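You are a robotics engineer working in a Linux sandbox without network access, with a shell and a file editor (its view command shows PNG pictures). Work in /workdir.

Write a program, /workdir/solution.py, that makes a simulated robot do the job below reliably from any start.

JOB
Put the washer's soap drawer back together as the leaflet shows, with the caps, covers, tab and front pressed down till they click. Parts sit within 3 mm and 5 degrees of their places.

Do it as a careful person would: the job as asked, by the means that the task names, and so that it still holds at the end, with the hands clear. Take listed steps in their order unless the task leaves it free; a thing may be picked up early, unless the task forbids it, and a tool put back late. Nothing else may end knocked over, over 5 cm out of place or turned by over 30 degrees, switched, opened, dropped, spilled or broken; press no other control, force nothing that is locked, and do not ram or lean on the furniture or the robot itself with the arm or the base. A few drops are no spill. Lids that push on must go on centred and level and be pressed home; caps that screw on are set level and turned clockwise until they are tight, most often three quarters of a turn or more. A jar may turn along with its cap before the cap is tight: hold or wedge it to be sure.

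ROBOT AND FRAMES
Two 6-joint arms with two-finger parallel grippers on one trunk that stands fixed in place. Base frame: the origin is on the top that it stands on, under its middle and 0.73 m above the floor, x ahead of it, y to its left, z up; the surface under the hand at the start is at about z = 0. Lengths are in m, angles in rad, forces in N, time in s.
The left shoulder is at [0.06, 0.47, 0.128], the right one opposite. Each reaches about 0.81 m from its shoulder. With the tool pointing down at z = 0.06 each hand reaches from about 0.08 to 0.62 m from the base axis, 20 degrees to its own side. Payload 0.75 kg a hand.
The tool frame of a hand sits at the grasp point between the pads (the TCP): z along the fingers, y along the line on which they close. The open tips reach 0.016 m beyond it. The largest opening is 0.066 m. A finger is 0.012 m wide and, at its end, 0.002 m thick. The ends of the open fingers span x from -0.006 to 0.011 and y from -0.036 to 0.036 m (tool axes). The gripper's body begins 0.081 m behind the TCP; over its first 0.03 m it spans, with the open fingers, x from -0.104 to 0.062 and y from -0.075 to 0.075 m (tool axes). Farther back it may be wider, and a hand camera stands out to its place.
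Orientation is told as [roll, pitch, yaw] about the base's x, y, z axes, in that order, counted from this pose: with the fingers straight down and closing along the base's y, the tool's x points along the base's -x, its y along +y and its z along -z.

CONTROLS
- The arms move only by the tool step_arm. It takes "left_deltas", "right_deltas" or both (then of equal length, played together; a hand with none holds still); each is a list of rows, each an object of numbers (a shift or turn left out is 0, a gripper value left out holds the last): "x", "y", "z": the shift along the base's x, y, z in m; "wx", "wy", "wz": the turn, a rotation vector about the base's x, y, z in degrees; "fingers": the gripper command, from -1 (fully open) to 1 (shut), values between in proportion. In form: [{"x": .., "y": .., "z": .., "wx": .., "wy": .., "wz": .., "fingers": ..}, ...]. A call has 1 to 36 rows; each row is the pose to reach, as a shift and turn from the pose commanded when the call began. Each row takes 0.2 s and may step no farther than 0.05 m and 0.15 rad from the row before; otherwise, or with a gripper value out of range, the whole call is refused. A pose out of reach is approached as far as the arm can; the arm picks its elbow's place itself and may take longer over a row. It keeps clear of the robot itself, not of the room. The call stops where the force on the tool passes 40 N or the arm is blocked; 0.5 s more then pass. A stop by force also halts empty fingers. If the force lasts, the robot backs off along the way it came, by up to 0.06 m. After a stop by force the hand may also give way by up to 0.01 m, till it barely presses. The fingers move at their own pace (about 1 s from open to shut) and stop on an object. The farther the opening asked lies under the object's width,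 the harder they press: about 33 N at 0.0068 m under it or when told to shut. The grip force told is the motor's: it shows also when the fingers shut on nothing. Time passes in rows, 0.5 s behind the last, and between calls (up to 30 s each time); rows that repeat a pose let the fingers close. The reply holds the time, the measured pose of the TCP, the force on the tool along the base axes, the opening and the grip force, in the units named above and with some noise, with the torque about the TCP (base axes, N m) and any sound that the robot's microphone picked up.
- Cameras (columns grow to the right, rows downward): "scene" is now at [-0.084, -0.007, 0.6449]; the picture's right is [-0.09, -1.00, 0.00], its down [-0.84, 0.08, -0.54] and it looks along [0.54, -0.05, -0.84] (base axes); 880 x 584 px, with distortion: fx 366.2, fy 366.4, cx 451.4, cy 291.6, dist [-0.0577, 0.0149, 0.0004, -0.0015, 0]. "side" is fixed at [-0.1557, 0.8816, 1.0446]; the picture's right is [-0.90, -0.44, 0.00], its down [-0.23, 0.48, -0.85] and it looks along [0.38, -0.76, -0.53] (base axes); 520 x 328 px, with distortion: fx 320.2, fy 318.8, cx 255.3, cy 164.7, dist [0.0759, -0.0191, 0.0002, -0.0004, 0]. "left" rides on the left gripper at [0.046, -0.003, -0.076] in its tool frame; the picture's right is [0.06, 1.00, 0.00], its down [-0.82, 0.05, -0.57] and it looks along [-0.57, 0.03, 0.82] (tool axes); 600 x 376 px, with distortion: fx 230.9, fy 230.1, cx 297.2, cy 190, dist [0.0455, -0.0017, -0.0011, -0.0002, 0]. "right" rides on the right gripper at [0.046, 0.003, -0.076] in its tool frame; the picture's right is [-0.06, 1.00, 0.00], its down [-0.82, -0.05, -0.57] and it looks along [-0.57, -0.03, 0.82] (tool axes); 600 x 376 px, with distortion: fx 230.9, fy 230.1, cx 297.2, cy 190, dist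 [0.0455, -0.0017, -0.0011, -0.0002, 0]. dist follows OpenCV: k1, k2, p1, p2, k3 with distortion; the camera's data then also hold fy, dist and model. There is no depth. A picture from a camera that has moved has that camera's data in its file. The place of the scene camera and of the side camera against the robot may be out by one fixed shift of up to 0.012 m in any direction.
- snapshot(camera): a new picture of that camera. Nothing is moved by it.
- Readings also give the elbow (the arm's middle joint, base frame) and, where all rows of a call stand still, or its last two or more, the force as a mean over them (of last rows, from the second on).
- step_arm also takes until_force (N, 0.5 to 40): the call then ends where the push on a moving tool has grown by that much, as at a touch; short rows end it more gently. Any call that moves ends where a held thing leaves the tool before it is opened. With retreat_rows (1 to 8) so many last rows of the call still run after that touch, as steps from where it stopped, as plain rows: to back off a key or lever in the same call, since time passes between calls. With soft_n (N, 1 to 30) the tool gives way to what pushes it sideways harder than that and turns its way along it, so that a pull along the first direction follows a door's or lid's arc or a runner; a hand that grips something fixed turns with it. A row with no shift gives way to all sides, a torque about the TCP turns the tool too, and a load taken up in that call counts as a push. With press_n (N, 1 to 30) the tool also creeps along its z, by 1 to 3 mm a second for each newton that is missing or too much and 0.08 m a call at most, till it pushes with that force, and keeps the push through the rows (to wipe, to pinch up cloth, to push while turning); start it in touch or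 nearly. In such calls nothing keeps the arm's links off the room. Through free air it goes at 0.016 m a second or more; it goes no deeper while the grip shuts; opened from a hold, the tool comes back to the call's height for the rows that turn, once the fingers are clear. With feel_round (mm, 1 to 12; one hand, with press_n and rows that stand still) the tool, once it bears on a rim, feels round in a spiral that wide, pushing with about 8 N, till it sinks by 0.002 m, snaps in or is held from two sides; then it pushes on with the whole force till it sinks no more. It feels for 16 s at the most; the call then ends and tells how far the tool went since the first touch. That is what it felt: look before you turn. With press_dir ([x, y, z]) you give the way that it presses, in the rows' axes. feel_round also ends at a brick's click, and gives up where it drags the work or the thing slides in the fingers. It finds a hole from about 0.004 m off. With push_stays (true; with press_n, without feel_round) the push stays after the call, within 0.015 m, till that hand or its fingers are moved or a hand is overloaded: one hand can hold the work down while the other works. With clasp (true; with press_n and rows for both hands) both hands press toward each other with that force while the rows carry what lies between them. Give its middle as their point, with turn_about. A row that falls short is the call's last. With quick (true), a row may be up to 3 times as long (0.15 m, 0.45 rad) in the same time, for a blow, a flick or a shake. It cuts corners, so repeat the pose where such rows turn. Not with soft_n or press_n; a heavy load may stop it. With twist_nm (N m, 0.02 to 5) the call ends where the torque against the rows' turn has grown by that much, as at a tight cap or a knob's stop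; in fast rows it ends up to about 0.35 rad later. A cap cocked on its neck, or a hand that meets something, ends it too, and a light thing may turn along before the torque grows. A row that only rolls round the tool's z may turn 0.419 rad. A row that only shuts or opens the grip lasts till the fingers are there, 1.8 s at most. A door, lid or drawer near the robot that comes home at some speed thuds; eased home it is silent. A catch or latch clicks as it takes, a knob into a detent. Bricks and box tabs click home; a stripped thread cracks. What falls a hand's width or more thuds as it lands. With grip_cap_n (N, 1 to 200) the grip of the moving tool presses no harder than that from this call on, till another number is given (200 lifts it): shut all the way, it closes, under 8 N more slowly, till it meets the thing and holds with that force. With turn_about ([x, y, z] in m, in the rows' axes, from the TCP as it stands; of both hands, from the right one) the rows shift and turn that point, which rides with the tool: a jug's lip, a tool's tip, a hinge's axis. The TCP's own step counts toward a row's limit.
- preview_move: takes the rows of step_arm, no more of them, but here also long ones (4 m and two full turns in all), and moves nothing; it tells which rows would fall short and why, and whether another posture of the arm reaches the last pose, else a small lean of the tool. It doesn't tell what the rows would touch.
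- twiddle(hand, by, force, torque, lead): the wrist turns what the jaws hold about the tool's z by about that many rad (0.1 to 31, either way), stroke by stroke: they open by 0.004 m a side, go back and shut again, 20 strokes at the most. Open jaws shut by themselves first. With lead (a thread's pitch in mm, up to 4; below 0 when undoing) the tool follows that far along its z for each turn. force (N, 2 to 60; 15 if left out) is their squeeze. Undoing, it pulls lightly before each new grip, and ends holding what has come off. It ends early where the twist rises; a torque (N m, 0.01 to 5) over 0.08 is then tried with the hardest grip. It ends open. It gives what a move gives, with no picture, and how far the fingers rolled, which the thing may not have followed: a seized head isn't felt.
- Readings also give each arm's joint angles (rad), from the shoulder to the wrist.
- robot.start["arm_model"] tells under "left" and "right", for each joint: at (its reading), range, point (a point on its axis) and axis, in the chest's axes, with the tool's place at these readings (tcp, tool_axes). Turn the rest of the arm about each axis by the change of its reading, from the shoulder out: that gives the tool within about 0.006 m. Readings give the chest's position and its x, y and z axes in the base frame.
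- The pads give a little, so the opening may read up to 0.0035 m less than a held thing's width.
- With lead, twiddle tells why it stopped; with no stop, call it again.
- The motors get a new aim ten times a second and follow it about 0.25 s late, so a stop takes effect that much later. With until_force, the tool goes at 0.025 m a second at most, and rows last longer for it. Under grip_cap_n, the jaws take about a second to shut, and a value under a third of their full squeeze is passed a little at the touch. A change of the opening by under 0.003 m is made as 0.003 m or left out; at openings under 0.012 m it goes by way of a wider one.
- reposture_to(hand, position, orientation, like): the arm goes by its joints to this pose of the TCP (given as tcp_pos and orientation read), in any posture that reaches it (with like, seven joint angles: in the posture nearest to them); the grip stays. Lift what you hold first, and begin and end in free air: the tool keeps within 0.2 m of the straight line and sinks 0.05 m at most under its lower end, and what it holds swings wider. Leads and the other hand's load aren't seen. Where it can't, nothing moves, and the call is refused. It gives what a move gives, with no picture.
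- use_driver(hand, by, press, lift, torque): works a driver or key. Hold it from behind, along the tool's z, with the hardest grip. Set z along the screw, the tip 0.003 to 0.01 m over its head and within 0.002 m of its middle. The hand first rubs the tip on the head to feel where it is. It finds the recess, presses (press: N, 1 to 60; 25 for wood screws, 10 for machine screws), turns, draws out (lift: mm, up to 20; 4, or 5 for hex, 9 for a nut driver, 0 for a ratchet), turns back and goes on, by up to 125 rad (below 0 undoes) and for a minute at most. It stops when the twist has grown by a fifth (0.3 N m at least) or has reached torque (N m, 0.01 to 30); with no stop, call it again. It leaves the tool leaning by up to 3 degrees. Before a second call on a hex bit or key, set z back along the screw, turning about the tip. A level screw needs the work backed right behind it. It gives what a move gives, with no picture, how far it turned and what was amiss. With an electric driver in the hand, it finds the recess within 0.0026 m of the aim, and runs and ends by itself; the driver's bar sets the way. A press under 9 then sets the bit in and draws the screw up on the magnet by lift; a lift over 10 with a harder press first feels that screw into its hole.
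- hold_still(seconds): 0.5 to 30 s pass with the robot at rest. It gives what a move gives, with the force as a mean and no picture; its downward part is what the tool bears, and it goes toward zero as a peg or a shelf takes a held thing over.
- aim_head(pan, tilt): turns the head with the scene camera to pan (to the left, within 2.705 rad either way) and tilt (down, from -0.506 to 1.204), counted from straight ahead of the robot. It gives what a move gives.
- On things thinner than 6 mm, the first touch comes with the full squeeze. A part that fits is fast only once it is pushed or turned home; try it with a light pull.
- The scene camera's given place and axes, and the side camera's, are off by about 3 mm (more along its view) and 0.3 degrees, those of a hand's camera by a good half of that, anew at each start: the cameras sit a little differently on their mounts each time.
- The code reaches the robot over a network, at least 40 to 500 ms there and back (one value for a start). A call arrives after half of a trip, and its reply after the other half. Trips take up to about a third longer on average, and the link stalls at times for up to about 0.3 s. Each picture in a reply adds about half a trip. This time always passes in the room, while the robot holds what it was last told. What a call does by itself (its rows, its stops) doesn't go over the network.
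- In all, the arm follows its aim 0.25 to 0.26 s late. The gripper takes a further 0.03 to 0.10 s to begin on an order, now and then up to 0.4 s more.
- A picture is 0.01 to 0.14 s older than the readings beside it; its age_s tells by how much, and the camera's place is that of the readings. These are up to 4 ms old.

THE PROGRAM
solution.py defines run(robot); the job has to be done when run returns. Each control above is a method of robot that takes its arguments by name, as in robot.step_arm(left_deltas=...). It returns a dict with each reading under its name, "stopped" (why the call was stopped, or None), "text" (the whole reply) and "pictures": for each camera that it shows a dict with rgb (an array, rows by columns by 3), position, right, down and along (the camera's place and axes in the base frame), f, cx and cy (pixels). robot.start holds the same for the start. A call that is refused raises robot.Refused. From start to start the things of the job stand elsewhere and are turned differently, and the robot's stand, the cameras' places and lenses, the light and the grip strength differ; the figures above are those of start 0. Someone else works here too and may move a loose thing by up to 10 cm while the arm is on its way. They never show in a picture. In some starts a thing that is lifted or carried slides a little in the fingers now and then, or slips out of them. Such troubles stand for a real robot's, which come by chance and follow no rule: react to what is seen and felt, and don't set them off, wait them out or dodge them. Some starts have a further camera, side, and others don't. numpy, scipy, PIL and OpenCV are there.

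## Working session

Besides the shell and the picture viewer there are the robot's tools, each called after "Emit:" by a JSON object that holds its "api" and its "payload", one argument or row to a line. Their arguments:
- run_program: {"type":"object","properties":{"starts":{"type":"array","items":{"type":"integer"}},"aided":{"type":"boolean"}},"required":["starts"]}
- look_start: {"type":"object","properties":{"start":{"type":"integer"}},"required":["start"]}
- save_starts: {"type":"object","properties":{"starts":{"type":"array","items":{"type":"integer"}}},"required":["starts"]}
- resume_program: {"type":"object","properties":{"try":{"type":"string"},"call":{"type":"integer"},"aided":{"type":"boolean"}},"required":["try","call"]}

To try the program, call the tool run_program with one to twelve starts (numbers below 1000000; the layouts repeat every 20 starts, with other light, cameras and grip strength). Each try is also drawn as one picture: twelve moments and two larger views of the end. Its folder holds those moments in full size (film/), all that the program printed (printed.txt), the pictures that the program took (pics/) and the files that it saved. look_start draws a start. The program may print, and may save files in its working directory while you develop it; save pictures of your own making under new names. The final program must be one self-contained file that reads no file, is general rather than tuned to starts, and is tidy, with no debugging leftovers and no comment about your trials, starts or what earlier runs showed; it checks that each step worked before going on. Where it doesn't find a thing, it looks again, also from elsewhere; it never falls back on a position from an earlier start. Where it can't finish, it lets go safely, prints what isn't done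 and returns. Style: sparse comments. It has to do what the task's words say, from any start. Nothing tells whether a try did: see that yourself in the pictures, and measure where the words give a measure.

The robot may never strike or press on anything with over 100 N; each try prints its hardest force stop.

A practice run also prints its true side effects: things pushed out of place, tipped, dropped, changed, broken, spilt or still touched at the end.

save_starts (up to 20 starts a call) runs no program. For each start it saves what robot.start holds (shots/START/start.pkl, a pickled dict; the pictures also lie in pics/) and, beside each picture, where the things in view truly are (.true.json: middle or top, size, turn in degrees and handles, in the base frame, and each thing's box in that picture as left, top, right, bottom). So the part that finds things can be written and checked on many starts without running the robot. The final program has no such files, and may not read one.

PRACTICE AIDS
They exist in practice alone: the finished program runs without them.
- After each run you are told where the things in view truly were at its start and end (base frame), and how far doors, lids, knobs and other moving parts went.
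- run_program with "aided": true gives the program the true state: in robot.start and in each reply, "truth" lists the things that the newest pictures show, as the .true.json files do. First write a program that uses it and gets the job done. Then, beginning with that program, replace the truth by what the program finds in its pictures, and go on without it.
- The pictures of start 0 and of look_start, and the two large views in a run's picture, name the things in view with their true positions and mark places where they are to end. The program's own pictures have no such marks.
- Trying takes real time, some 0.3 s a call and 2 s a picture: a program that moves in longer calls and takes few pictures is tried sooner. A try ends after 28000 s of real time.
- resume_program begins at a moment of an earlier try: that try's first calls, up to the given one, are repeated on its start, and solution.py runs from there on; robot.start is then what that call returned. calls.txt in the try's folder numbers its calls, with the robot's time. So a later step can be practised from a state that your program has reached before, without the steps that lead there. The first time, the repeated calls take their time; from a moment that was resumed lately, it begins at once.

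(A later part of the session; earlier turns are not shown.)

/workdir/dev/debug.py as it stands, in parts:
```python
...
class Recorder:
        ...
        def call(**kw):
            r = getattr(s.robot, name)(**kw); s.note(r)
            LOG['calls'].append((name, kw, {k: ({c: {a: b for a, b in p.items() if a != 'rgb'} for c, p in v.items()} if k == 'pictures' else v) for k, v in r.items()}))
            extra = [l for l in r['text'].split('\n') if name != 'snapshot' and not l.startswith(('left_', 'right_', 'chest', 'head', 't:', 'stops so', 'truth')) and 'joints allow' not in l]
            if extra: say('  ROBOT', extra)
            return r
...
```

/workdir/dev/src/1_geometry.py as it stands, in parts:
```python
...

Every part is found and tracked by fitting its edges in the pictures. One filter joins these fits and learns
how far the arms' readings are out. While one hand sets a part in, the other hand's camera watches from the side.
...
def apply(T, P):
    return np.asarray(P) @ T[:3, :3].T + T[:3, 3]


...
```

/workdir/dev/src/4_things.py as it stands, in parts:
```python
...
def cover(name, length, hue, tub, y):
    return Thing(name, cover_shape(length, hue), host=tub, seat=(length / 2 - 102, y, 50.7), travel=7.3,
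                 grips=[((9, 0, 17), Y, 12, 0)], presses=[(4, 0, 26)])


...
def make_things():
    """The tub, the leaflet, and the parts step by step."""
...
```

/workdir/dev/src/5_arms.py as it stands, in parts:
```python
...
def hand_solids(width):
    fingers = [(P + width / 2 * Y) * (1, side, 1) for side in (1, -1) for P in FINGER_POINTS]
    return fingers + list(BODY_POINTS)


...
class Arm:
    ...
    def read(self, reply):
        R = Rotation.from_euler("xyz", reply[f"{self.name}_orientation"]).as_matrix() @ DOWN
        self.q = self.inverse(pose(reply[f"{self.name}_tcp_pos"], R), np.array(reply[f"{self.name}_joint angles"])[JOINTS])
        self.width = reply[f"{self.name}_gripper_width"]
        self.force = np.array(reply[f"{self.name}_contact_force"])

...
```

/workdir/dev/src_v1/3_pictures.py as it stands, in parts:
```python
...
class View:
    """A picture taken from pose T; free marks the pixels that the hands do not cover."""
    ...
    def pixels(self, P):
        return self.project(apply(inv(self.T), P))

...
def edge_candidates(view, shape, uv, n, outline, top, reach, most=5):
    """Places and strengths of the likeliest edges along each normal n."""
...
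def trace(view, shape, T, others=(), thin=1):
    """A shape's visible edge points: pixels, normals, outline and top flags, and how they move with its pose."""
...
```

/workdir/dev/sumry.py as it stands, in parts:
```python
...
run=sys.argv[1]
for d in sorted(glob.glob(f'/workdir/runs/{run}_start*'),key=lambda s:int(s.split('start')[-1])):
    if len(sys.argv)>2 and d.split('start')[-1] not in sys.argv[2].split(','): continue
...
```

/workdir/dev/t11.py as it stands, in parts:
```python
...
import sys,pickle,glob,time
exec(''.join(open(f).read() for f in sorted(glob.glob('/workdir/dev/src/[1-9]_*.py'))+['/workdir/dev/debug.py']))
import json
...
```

View /workdir/v/f12.png

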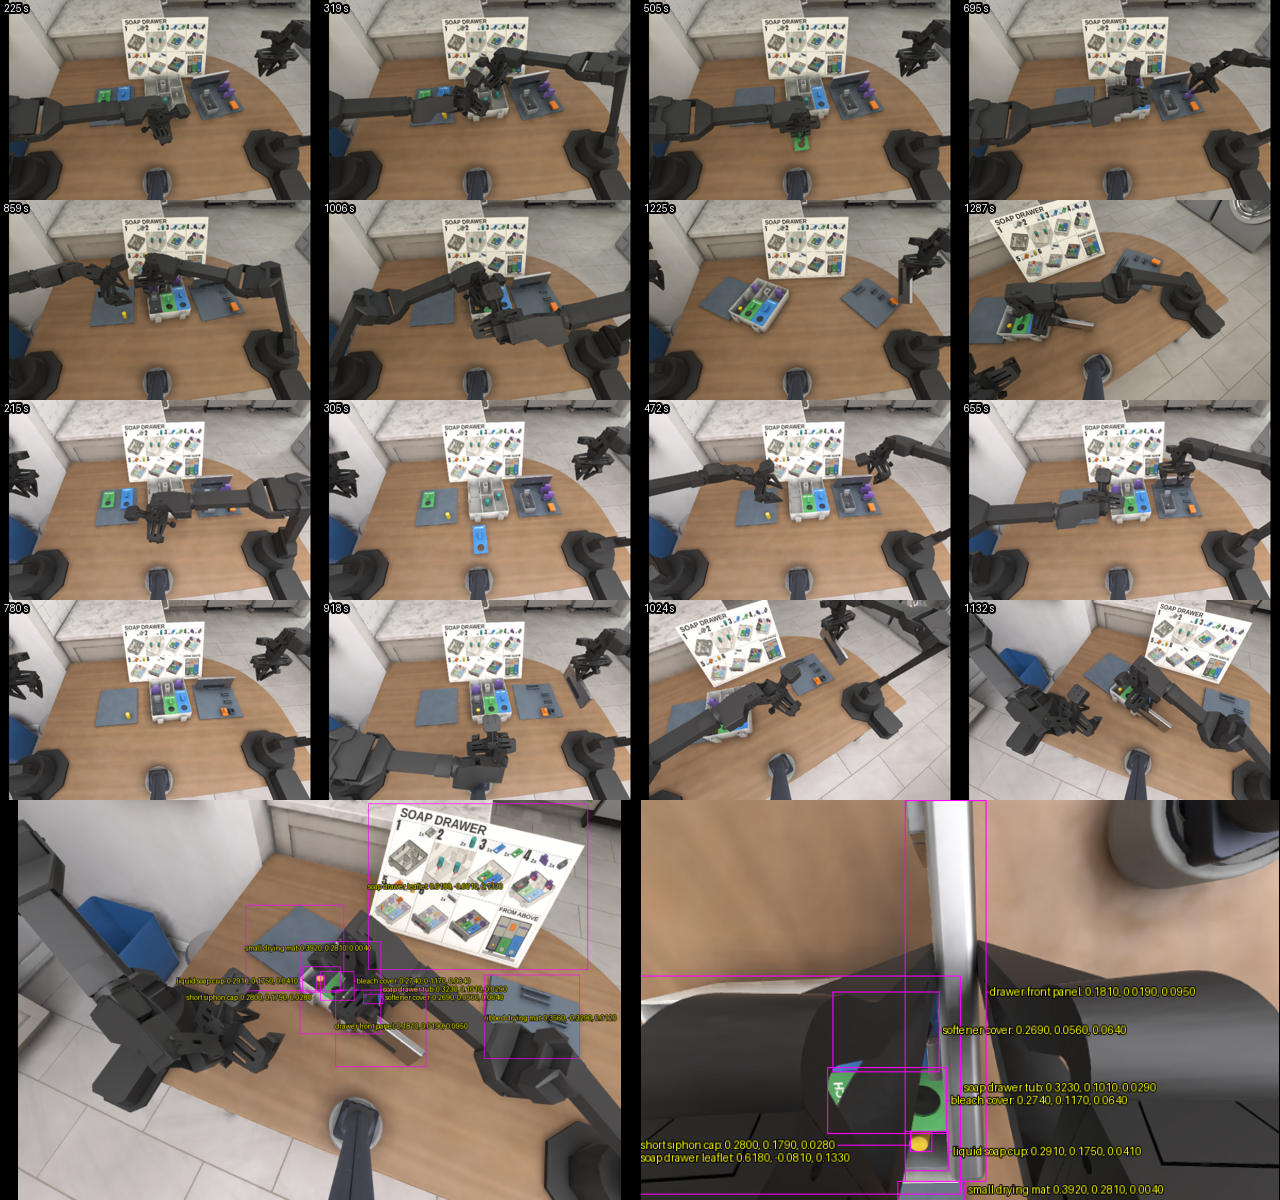

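```bash
cd /workdir/runs; grep -n "release tab" 012_start1/debug.txt | head -4 | cut -c1-170; grep -n "release tab" 012_start7/debug.txt | grep track | cut -c1-170; echo; sed -n '/PLAN front panel/,$p' 012_start1/debug.txt | head -34 | cut -c1-170; echo;  sed -n '/PLAN front panel/,$p' 012_start7/debug.txt | head -28 | cut -c1-170; grep -E "leaflet|panel" 012_start*/debug.txt | grep -E "scene" | head -12 | cut -c1-170
```

```text
12:[5 9s]   track scene release tab ok 67/0.99/20 67/0.99/20  at [ 304.2 -387.8   19.4] up -0.98 yaw -148 err [13.2 -3.8 -4.6]
39:[20 82s]   track scene release tab ok 66/0.97/20 67/0.99/20  at [ 304.3 -391.4   20.2] up -0.98 yaw -149 err [13.3 -7.4 -3.8]
494:[443 919s] TROUBLE no hand can take the release tab as it lies
495:[443 919s] TROUBLE no hand can take the release tab as it lies
12:[5 8s]   track scene release tab ok 52/0.75/14 52/0.76/14  at [ 284.5 -386.3   18.9] up 1.00 yaw 0 err [-3.5 -6.3 -5.1]
39:[20 79s]   track scene release tab ok 51/0.74/14 51/0.74/14  at [ 288.1 -389.    19.8] up 1.00 yaw 0 err [ 0.1 -9.  -4.2]
482:[396 755s]   track right release tab ok 34/0.52/10 47/0.71/14 JUMP at [ 279.5 -382.9   24.3] up 1.00 yaw 177 err [ 1.5 -3.9  0.3]
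485:[398 757s]   track right release tab ok 57/0.86/14 57/0.86/14  at [ 279.4 -382.9   24.5] up 1.00 yaw 178 err [ 1.4 -3.9  0.5]
489:[400 759s]   track right release tab ok 62/0.94/19 62/0.94/19  at [ 279.4 -382.9   24.7] up 1.00 yaw 178 err [ 1.4 -3.9  0.7]
494:[404 765s]   track right release tab ok 42/0.95/11 43/0.98/12  at [ 274.9 -386.1   58.4] up 1.00 yaw 177 err [ 1.9 -3.1  0.4]
504:[411 780s]   track scene release tab ok 65/0.78/18 62/0.74/18  at [ 275.8 -350.2   18.1] up -1.00 yaw 141 err [ 1.8 -7.2 -3.9]

[518 1088s] PLAN front panel right seat cost 0.2 pick yaw 99 lean 1; goal yaw 94 lean 0 cpu 156
[519 1093s]     move left 17 miss [ -1.5   6.2 -11.8] 0.8deg F [ 2.7 -0.6  0.3] w 63.7 tcp [328.5 476.2 178.2]
[520 1099s]     move right 24 miss [-1.  -1.2  0. ] 2.2deg F [-3.7 -0.4 -1.4] w 65.9 tcp [ 443.6 -304.   145. ]
[521 1099s]   track right front panel ok 93/0.63/27 134/0.89/38 JUMP at [ 441.6 -308.4   49.3] up 1.00 yaw 7 err [ 2.6 -0.4  0.3]
[521 1099s] PICK front panel
[522 1101s]     move right 3 miss [1.3 0.2 6.2] 1.4deg F [1.9 0.  0.8] w 25.9 tcp [ 439.4 -305.6  120.1]
[523 1104s]     settle right 1 miss [-0.2  0.1 -3.9] 0.4deg F [2.6 1.4 0.3] w 25.9 tcp [ 437.9 -305.6  110. ]
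[524 1104s]   track right front panel ok 147/0.89/43 137/0.90/40  at [ 441.  -308.4   49. ] up 1.00 yaw 7 err [ 2.  -0.4  0. ]
[526 1110s]     settle right 2 miss [-1.3  0.4 -0.2] 0.4deg F [ 2.9  0.8 -0.4] w 25.9 tcp [ 436.6 -305.5  113.4]
[527 1111s]     slide right [  0.5  -0.6 -23.8] F [ 1.4 -0.2  1.4] w 25.9 tcp [ 437.2 -304.8   95.9]
[529 1116s]     settle right 2 miss [-0.9  0.7 -1.6] 0.3deg F [1.1 0.4 2. ] w 25.9 tcp [ 436.3 -305.4   88.1]
[530 1118s]     fingers right 0 -> 15.5
[531 1120s]     slide right [ 0.  0. 40.] F [ 0.   0.6 -1.9] w 15.5 at [ 436.  -310.3   76.1] up 1.00 yaw 7
[532 1120s]   track right front panel ok 103/0.85/28 108/0.68/29  at [ 435.3 -310.6   76.4] up 1.00 yaw 7 err [ 1.3 -0.6  0.4]
[532 1120s] INSERT front panel
[533 1125s]     move right 17 miss [-1.7  1.7  1.7] 0.8deg F [-0.8 -0.3  0.9] w 15.5 seat [-2.6  2.  72.3] [0.1 0.8 0. ]
[534 1131s]     move right 21 miss [1.2 0.9 3.7] 0.3deg F [-2.2  0.  -2.8] w 15.5 at [ 327.1 -474.4  155.1] up 1.00 yaw -90
[535 1136s]   ROBOT ["left hand out of reach, approached as far as the arm can: row 19 (row 19: the arm would meet the robot's body; short by 0.022 m and 0.035 rad)"]
[535 1136s]     move left 22 miss [ 8.3 43.  -3.2] 2.0deg F [ 0.6  4.  -1.1] w 63.7 tcp [135.8 -40.1 108.7]
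[536 1136s]   track left tub ok 630/0.78/175 639/0.79/177  [370.6 -77.5  28.5] err [ 0.6 -0.5 -0.5]
[536 1136s]   track left front panel FAIL 0/0.00/0 0/0.00/0  at [ 327.3 -474.3  155.2] up 1.00 yaw -90 err [ 0.3 -1.3  0.2]
[537 1136s]   track right tub FAIL 42/0.88/11 42/0.88/11  [370.6 -77.5  28.5] err [ 0.6 -0.5 -0.5]
[537 1136s]   track right front panel ok 90/0.57/24 124/0.87/29 JUMP at [ 328.9 -471.6  156.9] up 1.00 yaw -90 err [1.9 1.4 0.9]
[538 1142s] TROUBLE the right hand was stopped on its way
[539 1144s]     slide right [ 0.  0. 40.] F [-0.6 -3.  -2.3] w 15.1 seat [ 5.2  2.  58.5] [-1.3  1.3 -0.6]
[540 1144s]   track right front panel FAIL 41/0.28/13 110/0.66/28 JUMP seat [ 5.3  3.  58.5] [-1.2  1.2 -0.6] err [ -0.1 -14.4  -2.1]
[540 1144s] INSERT front panel
[541 1150s]     move left 21 miss [16.  42.9  5.7] 3.5deg F [-1.9 -1.2 -1.6] w 63.7 tcp [346.  512.9 195.7]
[542 1152s]     move right 6 miss [-0.1  0.6 -1.3] 0.7deg F [0.5 0.7 0.3] w 15.1 seat [-1.   0.5 69.3] [-0.1  0.7  0.1]
[543 1158s]     move right 21 miss [-2.6 -0.8  0.5] 0.7deg F [-2.   0.2 -2.4] w 15.1 at [ 323.5 -473.   152.4] up 1.00 yaw -91
[544 1163s]   ROBOT ["left hand out of reach, approached as far as the arm can: row 23 (row 23: the arm would meet the robot's body; short by 0.01 m and 0.0 rad)"]
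[544 1163s]     move left 23 miss [ 4.6 40.9  8.8] 2.3deg F [0.8 4.6 0.3] w 63.7 tcp [132.3 -41.2 120.8]
[545 1163s]   track left tub FAIL 85/0.10/28 140/0.15/40 JUMP [370.6 -77.5  28.5] err [   9.6 -115.5   -0.5]
[545 1163s]   track left front panel FAIL 0/0.00/0 0/0.00/0  at [ 323.5 -473.   152.4] up 1.00 yaw -91 err [-12.5   1.   -4.6]

[452 878s] PLAN front panel right seat cost 0.2 pick yaw 88 lean 5; goal yaw 91 lean 0 cpu 158
[453 884s]     move left 20 miss [-1.9  0.1  6. ] 0.7deg F [ 0.5  0.1 -0.9] w 27.8 tcp [328.1 470.1 196. ]
[454 888s]     move right 17 miss [-0.6  0.5 -4.4] 1.8deg F [-3.  -1.1 -0.1] w 66.0 tcp [ 442.4 -324.6  134.5]
[455 888s]   track right front panel ok 92/0.47/23 121/0.69/36 JUMP at [ 448.7 -331.3   47.1] up 1.00 yaw -3 err [ 7.7  0.7 -1.9]
[455 888s] PICK front panel
[456 890s]     move right 3 miss [ 0.3  0.5 -3.5] 1.2deg F [4.1 1.1 0.8] w 26.0 tcp [ 438.1 -326.7  107.3]
[459 897s]     settle right 3 miss [0.7 0.2 1. ] 0.4deg F [0.4 1.3 1.5] w 26.0 tcp [ 438.6 -327.2  111.8]
[460 897s]   track right front panel ok 145/0.74/39 145/0.76/43  at [ 448.3 -331.5   47.6] up 1.00 yaw -3 err [ 7.3  0.5 -1.4]
[461 899s]     slide right [  2.2  -0.4 -23.8] F [-0.4 -0.1  0.2] w 26.0 tcp [ 440.  -327.2   87. ]
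[461 899s]     settle right 0 miss [-0.2  0.8 -0.5] 0.8deg F [-0.4 -0.1  0.2] w 26.0 tcp [ 440.  -327.2   87. ]
[462 901s]     fingers right 0 -> 16.0
[463 903s]     slide right [ 0.  0. 40.] F [-0.1  0.  -3. ] w 15.2 at [ 442.6 -334.7   74.2] up 1.00 yaw -3
[464 903s]   track right front panel ok 108/0.75/29 105/0.74/29  at [ 441.7 -335.2   74.1] up 1.00 yaw -3 err [ 3.7 -0.2 -1.9]
[464 903s] INSERT front panel
[465 908s]     move right 17 miss [-0.   0.6 -4.8] 0.5deg F [0.5 0.2 0.8] w 15.2 seat [-0.7  0.5 65.8] [-0.1  0.5  0.2]
[466 913s]     move right 21 miss [ 0.4  0.5 -1.3] 0.2deg F [-2.8 -0.4 -1.9] w 15.2 at [ 327.3 -474.8  149.5] up 1.00 yaw -90
[467 918s]   ROBOT ["left hand out of reach, approached as far as the arm can: row 19 (row 19: the arm would meet the robot's body; short by 0.016 m and 0.017 rad)", 'the
[467 918s]     move left 22 miss [14.2 31.6 15.7] 1.8deg F [0.6 5.8 0. ] w 65.8 tcp [139.5 -49.4 128. ]
[468 918s]   track left tub ok 717/0.75/190 713/0.75/189  [368.7 -82.1  28.9] err [ 3.7 -4.1 -0.1]
[468 918s]   track left front panel FAIL 0/0.00/0 0/0.00/0  at [ 327.3 -474.7  149.5] up 1.00 yaw -90 err [ 5.3 -4.7  2.5]
[469 918s]   track right tub FAIL 0/0.00/0 0/0.00/0  [368.7 -82.1  28.9] err [ 3.7 -4.1 -0.1]
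[469 918s]   track right front panel ok 77/0.55/18 120/0.86/26 JUMP at [ 325.6 -472.7  147.8] up 1.00 yaw -90 err [ 3.6 -2.7 -0.2]
[470 923s]   ROBOT ['the left forearm leant on something, up to 9 N']
[471 925s]   ROBOT ['the left forearm leant on something, up to 8 N']
[471 925s] TROUBLE the right hand was stopped on its way
[472 927s]   ROBOT ['the left forearm leant on something, up to 8 N']
[472 927s]     slide right [ 0.  0. 40.] F [ 0.3 -0.2 -1.6] w 15.2 seat [-4.  -3.1 51.3] [-1.5  1.1 -0. ]
[473 927s]   track right front panel ok 52/0.37/15 107/0.75/32 JUMP seat [ 0.2 10.4 50. ] [14.5 -2.3  1.1] err [ 3.4 -9.   1. ]
012_start1/debug.txt:[5 9s]   track scene leaflet ok 144/0.93/45 143/0.92/44  [598.1 -86.6 133.6] 
012_start1/debug.txt:[5 9s]   track scene front panel ok 247/0.93/61 248/0.93/61  at [ 450.3 -297.6   48.7] up 1.00 yaw 8 err [ 3.3  7.4 -0.3]
012_start1/debug.txt:[20 82s]   track scene leaflet ok 137/0.95/43 137/0.95/43  [598.6 -90.6 133.3] 
012_start1/debug.txt:[20 82s]   track scene front panel ok 247/0.93/61 247/0.93/61  at [ 449.8 -301.2   49.8] up 1.00 yaw 9 err [2.8 3.8 0.8]
012_start3/debug.txt:[5 8s]   track scene leaflet ok 140/0.90/41 141/0.91/42  [609.7 -83.2 133.4] 
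012_start3/debug.txt:[5 8s]   track scene front panel ok 233/0.89/60 233/0.89/61  at [ 457.8 -329.5   48.3] up 1.00 yaw -1 err [ 1.8 -4.5 -0.7]
012_start3/debug.txt:[20 78s]   track scene leaflet ok 144/0.97/41 142/0.95/41  [609.6 -83.  133.1] 
012_start3/debug.txt:[20 78s]   track scene front panel ok 231/0.89/60 230/0.88/60  at [ 457.5 -329.4   49.1] up 1.00 yaw -1 err [ 1.5 -4.4  0.1]
012_start3/debug.txt:[590 1219s]   track scene front panel ok 198/0.75/59 210/0.80/61  at [360.6 135.8  30.1] up 0.50 yaw -102 err [ 61.6 277.8 -15.9]
012_start7/debug.txt:[5 8s]   track scene leaflet ok 145/0.94/40 145/0.94/40  [589.8 -81.5 135.4] 
012_start7/debug.txt:[5 8s]   track scene front panel ok 196/0.75/52 196/0.75/51  at [ 449.5 -327.4   44.1] up 1.00 yaw -2 err [-4.5 -2.4 -4.9]
012_start7/debug.txt:[20 79s]   track scene leaflet ok 143/0.97/39 140/0.95/40  [594.3 -84.7 135.1] 
```

```bash
cd /workdir/runs; for s in 1 3 7; do grep -B3 -A4 -E "heard: pop" 012_start$s/debug.txt | cut -c1-130; done; echo; grep -A60 "INSERT release tab" 012_start3/debug.txt | grep -E "settle|slide|TROUBLE|heard|release tab" | cut -c1-150 | head -40; echo; sed -n '/^\[26[0-9] /,/^\[274 /p' 012_start7/debug.txt | grep -E "settle|slide|TROUBLE|heard|gate" | cut -c1-150 | tail -9
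```

```text
[73 187s]     slide right [-0. -0. -5.] F [-4.8 -5.  20.5] w 17.3 seat [ 3.4  3.4 -0.4] [ 1.3 -0.7  0.1]
[74 189s]   ROBOT ['heard: snap']
[74 189s]     slide right [-0. -0. -5.] F [-3.9 -4.3 22.3] w 17.3 seat [ 6.   6.2 -1.1] [ 1.9 -1.5  0.4]
[75 191s]   ROBOT ['heard: pop']
[75 191s]     slide right [ 0.   0.  22.9] F [-0.1 -0.7  2. ] w 17.3 seat [ 2.2  0.1 -1. ] [ 0.5 -0.5  0.2]
[76 192s]   ROBOT ['heard: snap']
[76 192s]     fingers right 29 -> 26.3
[77 194s]     slide right [-0.1 -0.2 45. ] F [-0.3 -0.7 -1.5] w 29.2 tcp [346.3 -65.4  74. ]
[71 169s]     slide right [-0. -0. -5.] F [-5.6 -7.6 25.8] w 17.3 seat [ 3.1  3.4 -1. ] [ 1.6 -1.   0.3]
[72 170s]   ROBOT ['heard: snap']
[72 170s]     slide right [-0. -0. -5.] F [-5.7 -8.9 29.8] w 17.3 seat [ 4.3  5.1 -1.3] [ 1.9 -1.5  0.4]
[73 172s]   ROBOT ['heard: pop']
[73 172s]     slide right [ 0.  0. 28.] F [-0.8 -2.5  1.2] w 17.3 seat [ 0.7 -1.3 -1. ] [ 0.2 -0.4  0.5]
[74 173s]   ROBOT ['heard: snap']
[74 173s]     fingers right 29 -> 26.7
[75 175s]     slide right [-0.2 -0.2 45. ] F [-0.2 -1.6 -1.6] w 29.1 tcp [347.9 -70.5  74.2]

[457 919s] INSERT release tab
[460 930s]   track left release tab ok 44/0.69/12 48/0.75/12  seat [-0.8  3.9 23.1] [-0.9  0.1 -0.3] err [ 4.3 -5.  -0. ]
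[461 930s]   track right release tab ok 34/0.77/9 39/0.87/11 JUMP seat [ 0.6  7.  22.6] [ 1.3 -2.3 -0.4] err [ 3.9 -4.7 -1.2]
[465 940s]     settle right 4 miss [ 0.4 -0.4 -1.5] 0.2deg F [2.1 2.2 0.3] w 27.2 seat [ 0.4 -0.4 19.5] [-0.   0.2  0.1]
[466 940s]   track left release tab ok 44/0.75/10 39/0.68/10  seat [-0.5 -0.8 20.3] [-0.4  1.6 -0. ] err [ 3.5 -4.2  0.7]
[467 940s]   track right release tab ok 39/0.91/11 41/0.91/12  seat [-0.3 -0.8 20.1] [-0.3  1.7 -0.1] err [ 3.7 -4.2  0.6]
[470 948s]     settle right 3 miss [-0.2 -0.4 -0.1] 0.2deg F [ 5.3  5.  -0.3] w 27.0 seat [-0.3 -0.4 16.9] [-0.2  0.  -0. ]
[471 950s]     slide right [-0. -0. -5.] F [ 3.9  4.3 -0.2] w 27.0 seat [-0.3 -0.3 12.3] [-0.2 -0.1  0. ]
[472 951s]     slide right [ -0.  -0. -10.] F [4.3 3.5 0.1] w 27.0 seat [-0.5  0.4  5.7] [ 0.  -0.2  0.1]
[473 953s]     slide right [-0. -0. -5.] F [3.9 3.1 2.7] w 27.0 seat [-0.5  0.4  1.6] [ 0.2 -0.3  0.2]
[474 954s]     slide right [-0. -0. -5.] F [2.9 3.2 5.1] w 27.0 seat [-0.5  0.4  1.6] [ 0.5 -0.7  0.1]
[475 955s]     slide right [-0. -0. -5.] F [1.3 1.1 8.3] w 27.0 seat [-0.5  0.4  1.5] [ 0.7 -0.9  0.2]
[476 957s]     slide right [ 0.   0.  14.6] F [-2.6 -2.8 -1.1] w 27.0 seat [-2.4 -1.4  7.4] [ 0.2 -0.3  0.2]
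[476 957s] TROUBLE the release tab did not go in
[477 959s]     slide right [ 0.  0. 40.] F [-2.3 -3.8 -1.3] w 27.0 seat [-1.4 -0.4 48.1] [ 0.1 -0.3 -0.2]
[478 959s]   track right release tab ok 37/0.86/11 38/0.86/11  seat [-1.2 -0.4 48.1] [ 0.3 -0.2 -0.2] err [ 4.3 -4.1  0.6]
[478 959s] INSERT release tab
[481 962s]   track left release tab FAIL 41/0.68/11 43/0.72/11  seat [-1.2 -0.6 20.8] [-0.6  0.3  0.1] err [ 4.  -4.2  0.4]
[482 962s]   track right release tab ok 39/0.89/11 40/0.89/11  seat [-0.4  0.4 20.7] [-0.5  0.5  0.2] err [ 4.2 -3.7  0.3]
[482 962s]     settle right 0 miss [-0.4  0.4 -0.3] 0.8deg F [-2.3 -2.4  0.2] w 27.0 seat [-0.4  0.4 20.7] [-0.5  0.5  0.2]
[483 962s]   track left release tab ok 41/0.69/10 44/0.77/11  seat [-0.4  0.3 20.9] [-0.8  0.7  0.2] err [ 4.1 -3.7  0.5]
[484 962s]   track right release tab ok 36/0.82/11 39/0.89/11  seat [-0.3  0.6 20.7] [-0.7  0.8  0.2] err [ 4.1 -3.6  0.4]
[491 980s]     settle right 7 miss [-0.1 -0.8  0. ] 0.3deg F [3.8 3.6 0.6] w 27.0 seat [-0.2 -0.7 17. ] [ 0.  -0.  -0.3]
[492 982s]     slide right [-0. -0. -5.] F [3.2 3.4 0.1] w 27.0 seat [-0.5 -0.3 13. ] [ 0.1 -0.1 -0.2]
[493 983s]     slide right [ -0.  -0. -10.] F [ 2.9  2.6 -0.8] w 27.0 seat [-1.1 -0.2  4.8] [ 0.2 -0.2 -0.1]
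[494 985s]     slide right [-0.  -0.  -8.8] F [2.1 2.8 6.4] w 27.0 seat [-0.5  0.4  1.4] [ 0.5 -0.6 -0. ]
[495 986s]     slide right [-0. -0. -5.] F [1.9 1.5 9.6] w 27.0 seat [-0.5  0.5  1.3] [ 0.7 -0.7 -0. ]
[496 988s]     slide right [ 0.   0.  13.1] F [-2.6 -2.6 -2.1] w 27.0 seat [-2.  -0.8  5.4] [ 0.4 -0.3 -0. ]
[496 988s] TROUBLE the release tab did not go in
[497 990s]     slide right [ 0.  0. 40.] F [-2.2 -2.3 -1.3] w 27.0 seat [-2.3 -1.2 40.6] [-0.1  0.2 -0.4]
[498 990s]   track right release tab ok 37/0.84/11 39/0.89/11  seat [-2.5 -1.5 40.6] [-0.   0.2 -0.4] err [ 3.9 -4.   0.2]
[498 990s] INSERT release tab
[501 993s]   track left release tab FAIL 41/0.65/11 43/0.72/12  seat [ 0.6 -0.1 27. ] [-0.2 -0.2 -0.2] err [ 4.2 -3.8  0.7]
[502 993s]   track right release tab ok 38/0.86/11 38/0.86/12  seat [ 1.2  0.6 26. ] [-0.2 -0.2 -0. ] err [ 4.4 -3.5 -0.3]
[503 996s]     settle right 1 miss [ 0.3  0.6 -0.7] 0.7deg F [1.9 0.4 1.4] w 27.0 seat [ 0.4  0.5 20.3] [-0.2 -0.   0.7]
[504 996s]   track left release tab FAIL 38/0.63/11 45/0.78/12  seat [ 0.5  0.6 20.3] [-0.3 -0.   0.7] err [ 3.5 -3.7 -0. ]
[505 996s]   track right release tab ok 35/0.80/10 35/0.80/10  seat [ 0.8  0.5 20.2] [-0.4 -0.2  0.7] err [ 3.6 -3.8 -0.1]
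[512 1014s]     settle right 7 miss [0.6 0.4 1.4] 0.2deg F [2.3 2.8 0.5] w 27.0 seat [ 0.6  0.4 18.4] [0.  0.1 0.1]
[513 1015s]     slide right [-0. -0. -5.] F [2.8 2.2 0.2] w 27.0 seat [-0.5 -0.  11.7] [-0.   0.2  0.1]
[514 1017s]     slide right [ -0.  -0. -10.] F [1.9 2.6 0.3] w 27.0 seat [-0.4  0.5  4.9] [0.1 0.1 0.2]

[267 527s]     slide right [-0. -0. -5.] F [2.4 3.  1.1] w 10.8 seat [-0.2 -0.1 24.2] [ 0.2 -0.6  0.1]
[268 529s]     slide right [-0. -0. -5.] F [3.5 1.5 0.4] w 10.8 seat [-0.5 -0.5 19.4] [ 0.2 -0.8  0.2]
[269 530s]     slide right [-0. -0. -5.] F [2.5 1.5 2.2] w 10.8 seat [-0.5 -0.3 16. ] [ 0.4 -0.8  0.2]
[270 531s]     slide right [-0. -0. -5.] F [1.6 1.  0.5] w 10.8 seat [-0.1 -0.1 12.6] [ 0.4 -0.9  0.3]
[271 533s]     slide right [-0. -0. -5.] F [1.9 0.2 1.6] w 10.8 seat [-0.2 -0.1  9.2] [ 0.5 -1.   0.4]
[272 534s]     slide right [-0. -0. -5.] F [1.7 0.2 1.4] w 10.8 seat [-0.   0.2  5.4] [ 0.6 -1.1  0.4]
[273 535s]     slide right [ 0.   0.  11.9] F [-1.5 -2.6 -2.1] w 10.8 seat [-3.7 -2.5  8.2] [-0.  -0.3  0.4]
[273 535s] TROUBLE the right gate did not go in
[274 538s]     slide right [ 0.  0. 40.] F [-1.  -0.2 -2.1] w 10.8 seat [-4.2 -2.6 40.4] [-0.7  0.6  0.3]
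```

```bash
cd /workdir/runs; sed -n '/INSERT short cap/,/GAVE UP short/p' 012_start1/debug.txt | grep -E "settle|slide|TROUBLE|heard|short cap" | cut -c1-150 | head -60
```

```text
[454 972s] INSERT short cap
[457 980s]   track right short cap ok 23/1.00/7 23/1.00/7  seat [-5.7 -2.9 58.2] [0.  0.4 0.4] err [-0.  -0.1 -0.3]
[458 980s]   track left short cap ok 23/1.00/7 23/1.00/7  seat [-6.  -3.9 58.3] [0.8 0.2 0.9] err [ 0.1 -0.4 -0.3]
[460 986s]     settle left 2 miss [-0.5 -0.2  0. ] 0.3deg F [ 2.1 -5.2 -0.5] w 15.8 seat [-0.5 -0.1 36. ] [0.2 0.1 0. ]
[461 986s]   track right short cap ok 21/1.00/6 20/1.00/6  seat [ 0.8 -1.7 37.5] [-2.3  3.2  2.3] err [ 0.2 -0.4 -0.6]
[462 986s]   track left short cap ok 23/1.00/7 23/1.00/7  seat [ 0.9 -1.5 37.5] [-2.2  3.4  2.2] err [ 0.4 -0.2 -0.6]
[463 990s]     settle left 1 miss [-0.7  0.3  0.8] 0.3deg F [ 0.6 -3.2 -0.5] w 15.8 seat [-0.6  0.3 36.8] [-0.3  0.1  0. ]
[464 990s]   track right short cap ok 19/1.00/6 19/1.00/6  seat [-0.7  0.4 37.2] [-1.6  1.1  0.6] err [ 0.8 -0.1 -0.4]
[465 990s]   track left short cap ok 24/1.00/7 24/1.00/7  seat [ 0.3  0.6 34.7] [-0.8 -1.7 -3.3] err [ 0.9 -0.  -1.3]
[470 1004s]     settle left 5 miss [-1.1 -0.3 -0.3] 0.3deg F [0.2 1.1 0.4] w 15.8 seat [-1.1 -0.2 35.7] [ 0.1  0.3 -0. ]
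[471 1004s]   track right short cap ok 22/1.00/7 22/1.00/7  seat [-1.4 -1.3 31.8] [-10.4  -0.5   1.8] err [ 0.2 -0.2 -0.3]
[472 1004s]   track left short cap ok 25/1.00/7 25/1.00/8  seat [ 2.7 -2.1 28.2] [-4.6 -5.4  2.2] err [ 0.4  0.  -0.5]
[475 1014s]     settle left 3 miss [-0.4  0.2 -0.5] 0.2deg F [ 3.3 -5.9 -0.3] w 15.8 seat [-0.4  0.1 31.4] [ 0.2  0.  -0. ]
[476 1015s]     slide left [-0. -0. -5.] F [ 2.8 -6.2  0.9] w 15.8 seat [ 0.4 -0.8 26.9] [ 0.2  0.  -0. ]
[477 1017s]     slide left [ -0.  -0. -10.] F [ 2.4 -4.9  3.8] w 15.8 seat [ 1.4 -2.  21.3] [-0.1 -0.1 -0.2]
[478 1018s]     slide left [-0. -0. -5.] F [ 3.1 -5.4  5.8] w 15.8 seat [ 1.8 -2.8 21.2] [-0.7 -0.4 -0.1]
[479 1020s]     slide left [-0. -0. -5.] F [ 2.6 -4.9  6.8] w 15.8 seat [ 2.  -3.5 21.2] [-0.9 -0.4 -0.1]
[480 1022s]     slide left [ 0.   0.  14.4] F [-3.1  6.  -1.3] w 15.8 seat [ 1.2 -0.1 33.7] [-0.5 -0.3 -0.1]
[480 1022s] TROUBLE the short cap did not go in
[481 1023s]     slide left [ 0.  0. 40.] F [-1.1  2.2  0. ] w 15.8 seat [-0.3  3.  51.9] [-0.6 -0.5 -0.3]
[482 1023s]   track left short cap ok 24/0.96/8 24/0.96/8  seat [-0.4  3.3 52. ] [-0.6 -0.4 -0.4] err [-0.1  0.1 -1.1]
[482 1023s] INSERT short cap
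[483 1026s] TROUBLE the left hand was stopped on its way
[484 1029s]     slide left [ 0.  0. 40.] F [-2.8  5.6 -2.1] w 15.8 at [289.4  -3.5  99. ] up 0.99 yaw -71
[485 1029s]   track left short cap ok 10/0.40/3 27/1.00/8 JUMP at [289.2  -2.6  99.7] up 0.97 yaw -71 err [ 0.2  0.4 -0.3]
[485 1029s] INSERT short cap
[488 1033s]   track right short cap FAIL 5/0.62/2 9/1.00/3  seat [-2.2  5.6 21.2] [1.7 0.8 0.8] err [-0.7  1.8 -0.3]
[489 1033s]   track left short cap ok 28/1.00/8 28/1.00/8  seat [-1.6  2.7 22.2] [2.1 1.2 1. ] err [ 0.3 -0.5 -0.1]
[491 1039s]     settle left 2 miss [ 0.2  0.1 -0.9] 0.2deg F [ 3.7 -5.6  1.6] w 15.8 seat [ 0.3  0.  35.1] [-0.2 -0.1 -0. ]
[492 1039s]   track right short cap ok 24/1.00/7 25/1.00/8  seat [ 3.4  2.4 29.7] [ 1.7  3.6 -2. ] err [ 0.9 -0.8 -1. ]
[493 1039s]   track left short cap ok 26/1.00/8 25/1.00/7  seat [-0.3  0.5 30.9] [ 5.   1.2 -0.4] err [ 0.8 -0.5 -1.1]
[494 1043s]     settle left 1 miss [0.7 0.3 1. ] 0.4deg F [ 2.5 -4.6  1. ] w 15.8 seat [ 0.6  0.3 37. ] [-0.   0.1  0.4]
[495 1043s]   track right short cap ok 26/1.00/8 26/1.00/8  seat [ 5.3  3.3 34.2] [0.2 4.6 0.5] err [ 0.6 -1.1 -1. ]
[496 1043s]   track left short cap ok 25/0.96/8 25/1.00/8  seat [ 0.8  0.2 36.9] [-0.4 -0.4  0.6] err [ 0.7 -0.6 -1. ]
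[502 1060s]     settle left 6 miss [-0.   0.   0.5] 0.1deg F [ 1.6 -0.6  0.7] w 15.8 seat [-0.1  0.  32.5] [ 0.1 -0.  -0. ]
[503 1061s]     slide left [-0. -0. -5.] F [ 0.5 -1.4  1. ] w 15.8 seat [ 0.2  1.  26.7] [ 0.2 -0.  -0. ]
[504 1063s]     slide left [ -0.  -0. -10.] F [ 0.5 -1.   0.7] w 15.8 seat [ 1.4  0.4 19.8] [-0.1 -0.2  0.1]
[505 1065s]     slide left [ -0.  -0. -10.] F [ 0.8 -3.   2.3] w 15.8 seat [ 3.8 -1.1 12. ] [-0.6 -0.4  0.2]
[506 1066s]     slide left [-0. -0. -5.] F [ 1.2 -2.5  2.5] w 15.8 seat [ 3.9 -1.   7.6] [-0.5 -0.3  0.1]
[507 1068s]     slide left [-0. -0. -5.] F [ 0.1 -2.3  1.4] w 15.8 seat [ 4.2 -1.2  1.7] [-0.5 -0.3  0.1]
[508 1069s]     slide left [-0. -0. -5.] F [ 0.8 -2.7  4.7] w 15.8 seat [ 4.3 -1.6 -4.2] [-0.5 -0.3  0.1]
[509 1071s]     slide left [-0. -0. -5.] F [ 1.2 -3.7  6.2] w 15.8 seat [ 4.7 -1.9 -8.7] [-0.7 -0.3  0.2]
[510 1072s]     slide left [-0. -0. -4.] F [-0.3 -1.1  7.2] w 15.8 seat [ 4.9 -2.2 -9.7] [-0.8 -0.3  0.1]
[512 1077s]     slide left [ 0.8  3.8 44.8] F [ 0.1  0.5 -1.6] w 27.7 tcp [299.6 -14.8  65.4]
[512 1077s] CONFIRM short cap
[512 1077s] PRESS short cap
[512 1077s] TROUBLE no hand has room to press
[514 1080s]     slide left [ 1.8  1.5 39.9] F [-0.6  0.2 -2.1] w 40.0 tcp [302.7 -16.3 106. ]
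[514 1080s] CONFIRM short cap
[514 1080s] PRESS short cap
[514 1080s] TROUBLE no hand has room to press
[516 1084s]     slide left [ 1.6  1.6 39.9] F [-1.1  2.3 -2.2] w 51.8 tcp [305.1 -14.2 149.8]
[516 1084s] CONFIRM short cap
[516 1084s] PRESS short cap
[516 1084s] TROUBLE no hand has room to press
[518 1088s]     slide left [ 1.5  1.7 39.9] F [-3.   5.4 -2.4] w 63.7 tcp [307.5 -13.3 200.9]
[518 1088s] CONFIRM short cap
[518 1088s] PRESS short cap
[518 1088s] TROUBLE no hand has room to press
[518 1088s] GAVE UP short cap
```

```bash
cd /workdir; cat dev/show.py dev/show2.py; sed -n 1,60p dev/tools.py | cut -c1-200; ls runs/012_start3/pics | tail -30 | tr '\n' ' '; grep -E "^\[(46[0-9]|54[0-9]) .*track" runs/012_start3/debug.txt | cut -c1-60 | head -3
```

```text
import pickle, numpy as np, sys
L=pickle.load(open(sys.argv[1],'rb')); h=sys.argv[2]
last=None; lr=None
f=lambda v:' '.join(f'{x:5.1f}' for x in v)
for e in L:
    tag,t,d=e[:3]
    if tag in('back',''): continue
    c,q,C,T,F,M=d[h]; raw=np.array(e[3][h])[[0,1,3,4,5,6]]
    print(f'{tag:5s}', ' '.join(f'{x:4.0f}' for x in (c-raw)*1000), '|', ' '.join(f'{x:3.0f}' for x in (raw-lr)*1000) if lr is not None else '', '|',f((C[:3,3]-T[:3,3])*1000))
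    last=q; lr=raw
import pickle, numpy as np, sys
np.set_printoptions(precision=2, suppress=True, linewidth=220)
for f in sys.argv[1:]:
    out=pickle.load(open(f+'/log.pkl','rb'))['out']
    for v in sorted({o[1] for o in out}):
        E=np.array([o[2] for o in out if o[1]==v])
        print(f,v,'lateral rms',np.sqrt((E[...,:2]**2).sum(2).mean(0)),'z rms',np.sqrt((E[...,2]**2).mean(0))[-3:],'last',np.linalg.norm(E[:,-1,:2],axis=1))
import pickle, sys, numpy as np, cv2
sys.path.insert(0,'/workdir/dev')
from vis import *
np.set_printoptions(precision=4,suppress=True,linewidth=170)
R0=np.diag([-1.,1,-1])
def tool_pose(read,h): return pose(read[h+'_tcp_pos'],Rotation.from_euler('xyz',read[h+'_orientation']).as_matrix()@R0)
def draw(view,items,scale=2,crop=None,rot=True,others=(),pts=True):
    im=cv2.resize(view.rgb[...,::-1].copy(),None,fx=scale,fy=scale,interpolation=cv2.INTER_CUBIC)
    for shape,T in items:
        oth=[o for o in list(items)+list(others) if o[1] is not T]
        J,at,w,uv,n=measure(view,shape,T,oth,3)
        for i in range(len(J)):
            hit=((abs(at[i])<1)&(w[i]>0.1)).any()
            c=((uv[i]+0.5)*scale-0.5)*16
            cv2.circle(im,(int(c[0]),int(c[1])),14,(0,255,0) if hit else (0,0,255),-1,cv2.LINE_AA,4)
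    if rot: im=cv2.rotate(im,cv2.ROTATE_180)
    if crop is not None: im=im[int(crop[1]*scale):int(crop[3]*scale),int(crop[0]*scale):int(crop[2]*scale)]
    return im
def sheet(ims,cols,path,labels=None):
    ims=[i.copy() for i in ims]
    if labels is not None:
        for im,l in zip(ims,labels): cv2.putText(im,str(l),(5,22),0,0.7,(0,0,255),2)
    h=max(i.shape[0] for i in ims); w=max(i.shape[1] for i in ims)
    ims=[cv2.copyMakeBorder(i,0,h-i.shape[0],0,w-i.shape[1],0) for i in ims]
    ims+=[ims[0]*0]*(-len(ims)%cols)
    cv2.imwrite(path,np.vstack([np.hstack(ims[i:i+cols]) for i in range(0,len(ims),cols)]))
def truth_pose(truth,name,k=0):
    t=[t for t in truth if name in t['name']][k]
    return flat(t['centre'][0],t['centre'][1],t['foot_top_z'][0],np.radians(t['yaw']+90))
def static_free(pics):
    m=np.percentile(np.array([p['rgb'].mean(2) for p in pics]),80,axis=0)<88
    m=cv2.morphologyEx(m.astype(np.uint8),cv2.MORPH_OPEN,np.ones((5,5)))
    return cv2.dilate(m,np.ones((9,9)))==0
def tri(obs):
    A=np.zeros((3,3)); b=np.zeros(3); L=[]
    for v,T,(u,w) in obs:
        C=inv(T)@v.T; d=unit(C[:3,:3]@v.rays([(v.w-1-u,v.h-1-w)])[0]); M=np.eye(3)-np.outer(d,d); A+=M; b+=M@C[:3,3]; L.append((M,C[:3,3]))
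    p=np.linalg.solve(A,b)
    return np.round(p*1000,1),np.round([np.linalg.norm(M@(p-c))*1000 for M,c in L],1)
def onz(v,T,uv,z,axis=2):
    C=inv(T)@v.T; d=C[:3,:3]@v.rays([(v.w-1-uv[0],v.h-1-uv[1])])[0]
    return np.round((C[:3,3]+d*(z/1000-C[axis,3])/d[axis])*1000,1)
def bundle(make,par,free,obs,iters=6,spans=(4,4,3,3,2,2),verbose=True,prior=3.0):
    """make(par,counts)->Shape; obs: list of [view,T,others,cov or None]; refines par[free] and poses"""
    par=dict(par); p0=dict(par)
    for it in range(iters):
        S=make(par,None); Ss=[make({**par,k:par[k]+0.02},S.counts) for k in free]
        n=len(free); Hs=np.eye(n)/prior**2; bs=-np.array([par[k]-p0[k] for k in free])/prior**2; keep=[]; tot=[];hit=[]
        span=spans[min(it,len(spans)-1)]; sig=span/3.5
        for o in obs:
            v,T,others=o[:3]
            C=inv(v.T)@T; eye=inv(C)[:3,3]
            Q,D,N,outline,top,ok=S.contour(eye,True)
            P=apply(C,Q); uv=v.project(P); ok=ok&v.sees(uv)&(P[:,2]>0.02)
            for other,To in others:
                O=inv(To)@v.T; ok[ok]=~other.hides(O[:3,3],apply(O,P[ok]*0.97),0.7*MM)
            if ok.sum()<10: keep.append(None); continue
            dQ=np.stack([(s.contour(eye,True)[0]-Q)[ok]/0.02 for s in Ss],2)
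            Q,D,N,outline,top,P,uv=(a[ok] for a in (Q,D,N,outline,top,P,uv))
            G=np.stack([v.project(P+1e-5*a)-uv for a in C[:3,:3].T],2)/1e-5
605_right.json 605_right.png 610_left.json 610_left.png 611_right.json 611_right.png 616_scene.json 616_scene.png 618_scene.json 618_scene.png 620_scene.json 620_scene.png 622_left.json 622_left.png 624_left.json 624_left.png 626_left.json 626_left.png 628_left.json 628_left.png 630_left.json 630_left.png 632_left.json 632_left.png 634_left.json 634_left.png 635_right.json 635_right.png 643_scene.json 643_scene.png [460 930s]   track left tub ok 596/0.89/172 580/0.89/168  [3
[460 930s]   track left release tab ok 44/0.69/12 48/0.75/12
[461 930s]   track right tub ok 263/0.75/79 320/0.92/91 JUMP
```

```bash
cd /workdir; cat > dev/lib.py <<'EOF'
# load current program + helpers to replay logged views
import sys,pickle,glob,json,os
exec(''.join(open(f).read() for f in sorted(glob.glob('/workdir/dev/src/[1-9]_*.py'))))
from PIL import Image
np.set_printoptions(precision=2,suppress=True,linewidth=200)
def things():
    tub,leaf,steps=make_things()[:3]
    return {t.name:t for t in [tub,leaf]+[p for s in steps for p in s]}
class Run:
    def __init__(s,name):
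        s.dir='/workdir/runs/'+name; s.L=pickle.load(open(s.dir+'/log.pkl','rb')); s.calls=s.L['calls']
        files=sorted((f for f in glob.glob(s.dir+'/pics/*.png') if not os.path.basename(f).startswith('000')),key=lambda f:int(os.path.basename(f).split('_')[0]))
        s.pic={}; k=0
        for i,c in enumerate(s.calls):
            for cam in c[2].get('pictures') or {}:
                assert cam in files[k],(i,cam,files[k]); s.pic[i+1]=(files[k],c[2]['pictures'][cam],cam); k+=1
    def rec(s,call): return [v for v in s.L['views'] if v['call']==call][-1]
    def view(s,call):
        f,p,cam=s.pic[call]; r=s.rec(call); rgb=np.array(Image.open(f).convert('RGB'))
        v=View(dict(p,rgb=rgb),r['T'],1.0 if r['balance'] is None else r['balance']); v.rgb=rgb; v.cam=cam
        for name,T,w in r['hands']:
            for solid in hand_solids(w)[:4 if name==cam else None]: v.cover(apply(T,solid))
        v.places=r['places']; return v
def overlay(v,items,focus=None,size=420,margin=0.35,dots=True,others=()):
    """items: (shape,T); crop round focus points"""
    uv=v.pixels(focus if focus is not None else apply(items[0][1],items[0][0].points)); lo,hi=uv.min(0),uv.max(0); c=(lo+hi)/2; h=max(hi-lo)*(0.5+margin); k=size/(2*h)
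    M=np.array([[k,0,-k*(c[0]-h)],[0,k,-k*(c[1]-h)]]); im=cv2.warpAffine(v.rgb[...,::-1].copy(),M,(size,size),flags=cv2.INTER_CUBIC)
    for shape,T in items if dots else ():
        uv,n,o,t,J=trace(v,shape,T,[i for i in list(items)+list(others) if i[1] is not T])
        if not len(uv): continue
        at,w=edge_candidates(v,shape,uv,n,o,t,3); hit=((abs(at)<1)&(w>0.1)).any(1)
        for p,g in zip(uv@M[:,:2].T+M[:,2],hit): cv2.circle(im,(int(p[0]*16),int(p[1]*16)),18,(0,255,0) if g else (0,0,255),-1,cv2.LINE_AA,4)
    return im if v.cam=='scene' else cv2.rotate(im,cv2.ROTATE_180)
def sheet(ims,cols,path,labels=None):
    for im,l in zip(ims,labels or ()): cv2.putText(im,str(l),(5,18),0,0.55,(0,0,255),2)
    ims=ims+[ims[0]*0]*(-len(ims)%cols)
    cv2.imwrite('/workdir/v/'+path,np.vstack([np.hstack(ims[i:i+cols]) for i in range(0,len(ims),cols)]))
EOF
cat > dev/ov.py <<'EOF'
# ov.py RUN_startS thing call[-] ... ('-' = no dots) -> v/ov.png
exec(open('/workdir/dev/lib.py').read())
Th=things(); ims=[]; labs=[]
for a in sys.argv[1:]:
    if 'start' in a: R=Run(a); continue
    if not a[0].isdigit(): name=[n for n in Th if a in n][0]; continue
    v=R.view(int(a.rstrip('-'))); items=[(Th[name].shape,v.places[name])]
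    ims.append(overlay(v,items,dots=not a.endswith('-'),others=[(Th[n].shape,T) for n,T in v.places.items() if n!=name],size=400,margin=0.2)); labs.append(a)
sheet(ims,min(4,len(ims)),'ov.png',labs)
EOF
python3 dev/ov.py 012_start3 tab 460 460- 467 446 012_start7 tab 411 411- panel 455 464
```

```text
Traceback (most recent call last):
  File "/workdir/dev/ov.py", line 7, in <module>
    v=R.view(int(a.rstrip('-'))); items=[(Th[name].shape,v.places[name])]
  File "<string>", line 19, in view
KeyError: 446
```

View /workdir/v/ov.png

```text
The path /workdir/v/ov.png does not exist. Please provide a valid path.
```

```bash
cd /workdir; python3 dev/ov.py 012_start3 tab 460 460- 467 447 012_start7 tab 411 411- panel 455 464
```

```text
(no output)
```

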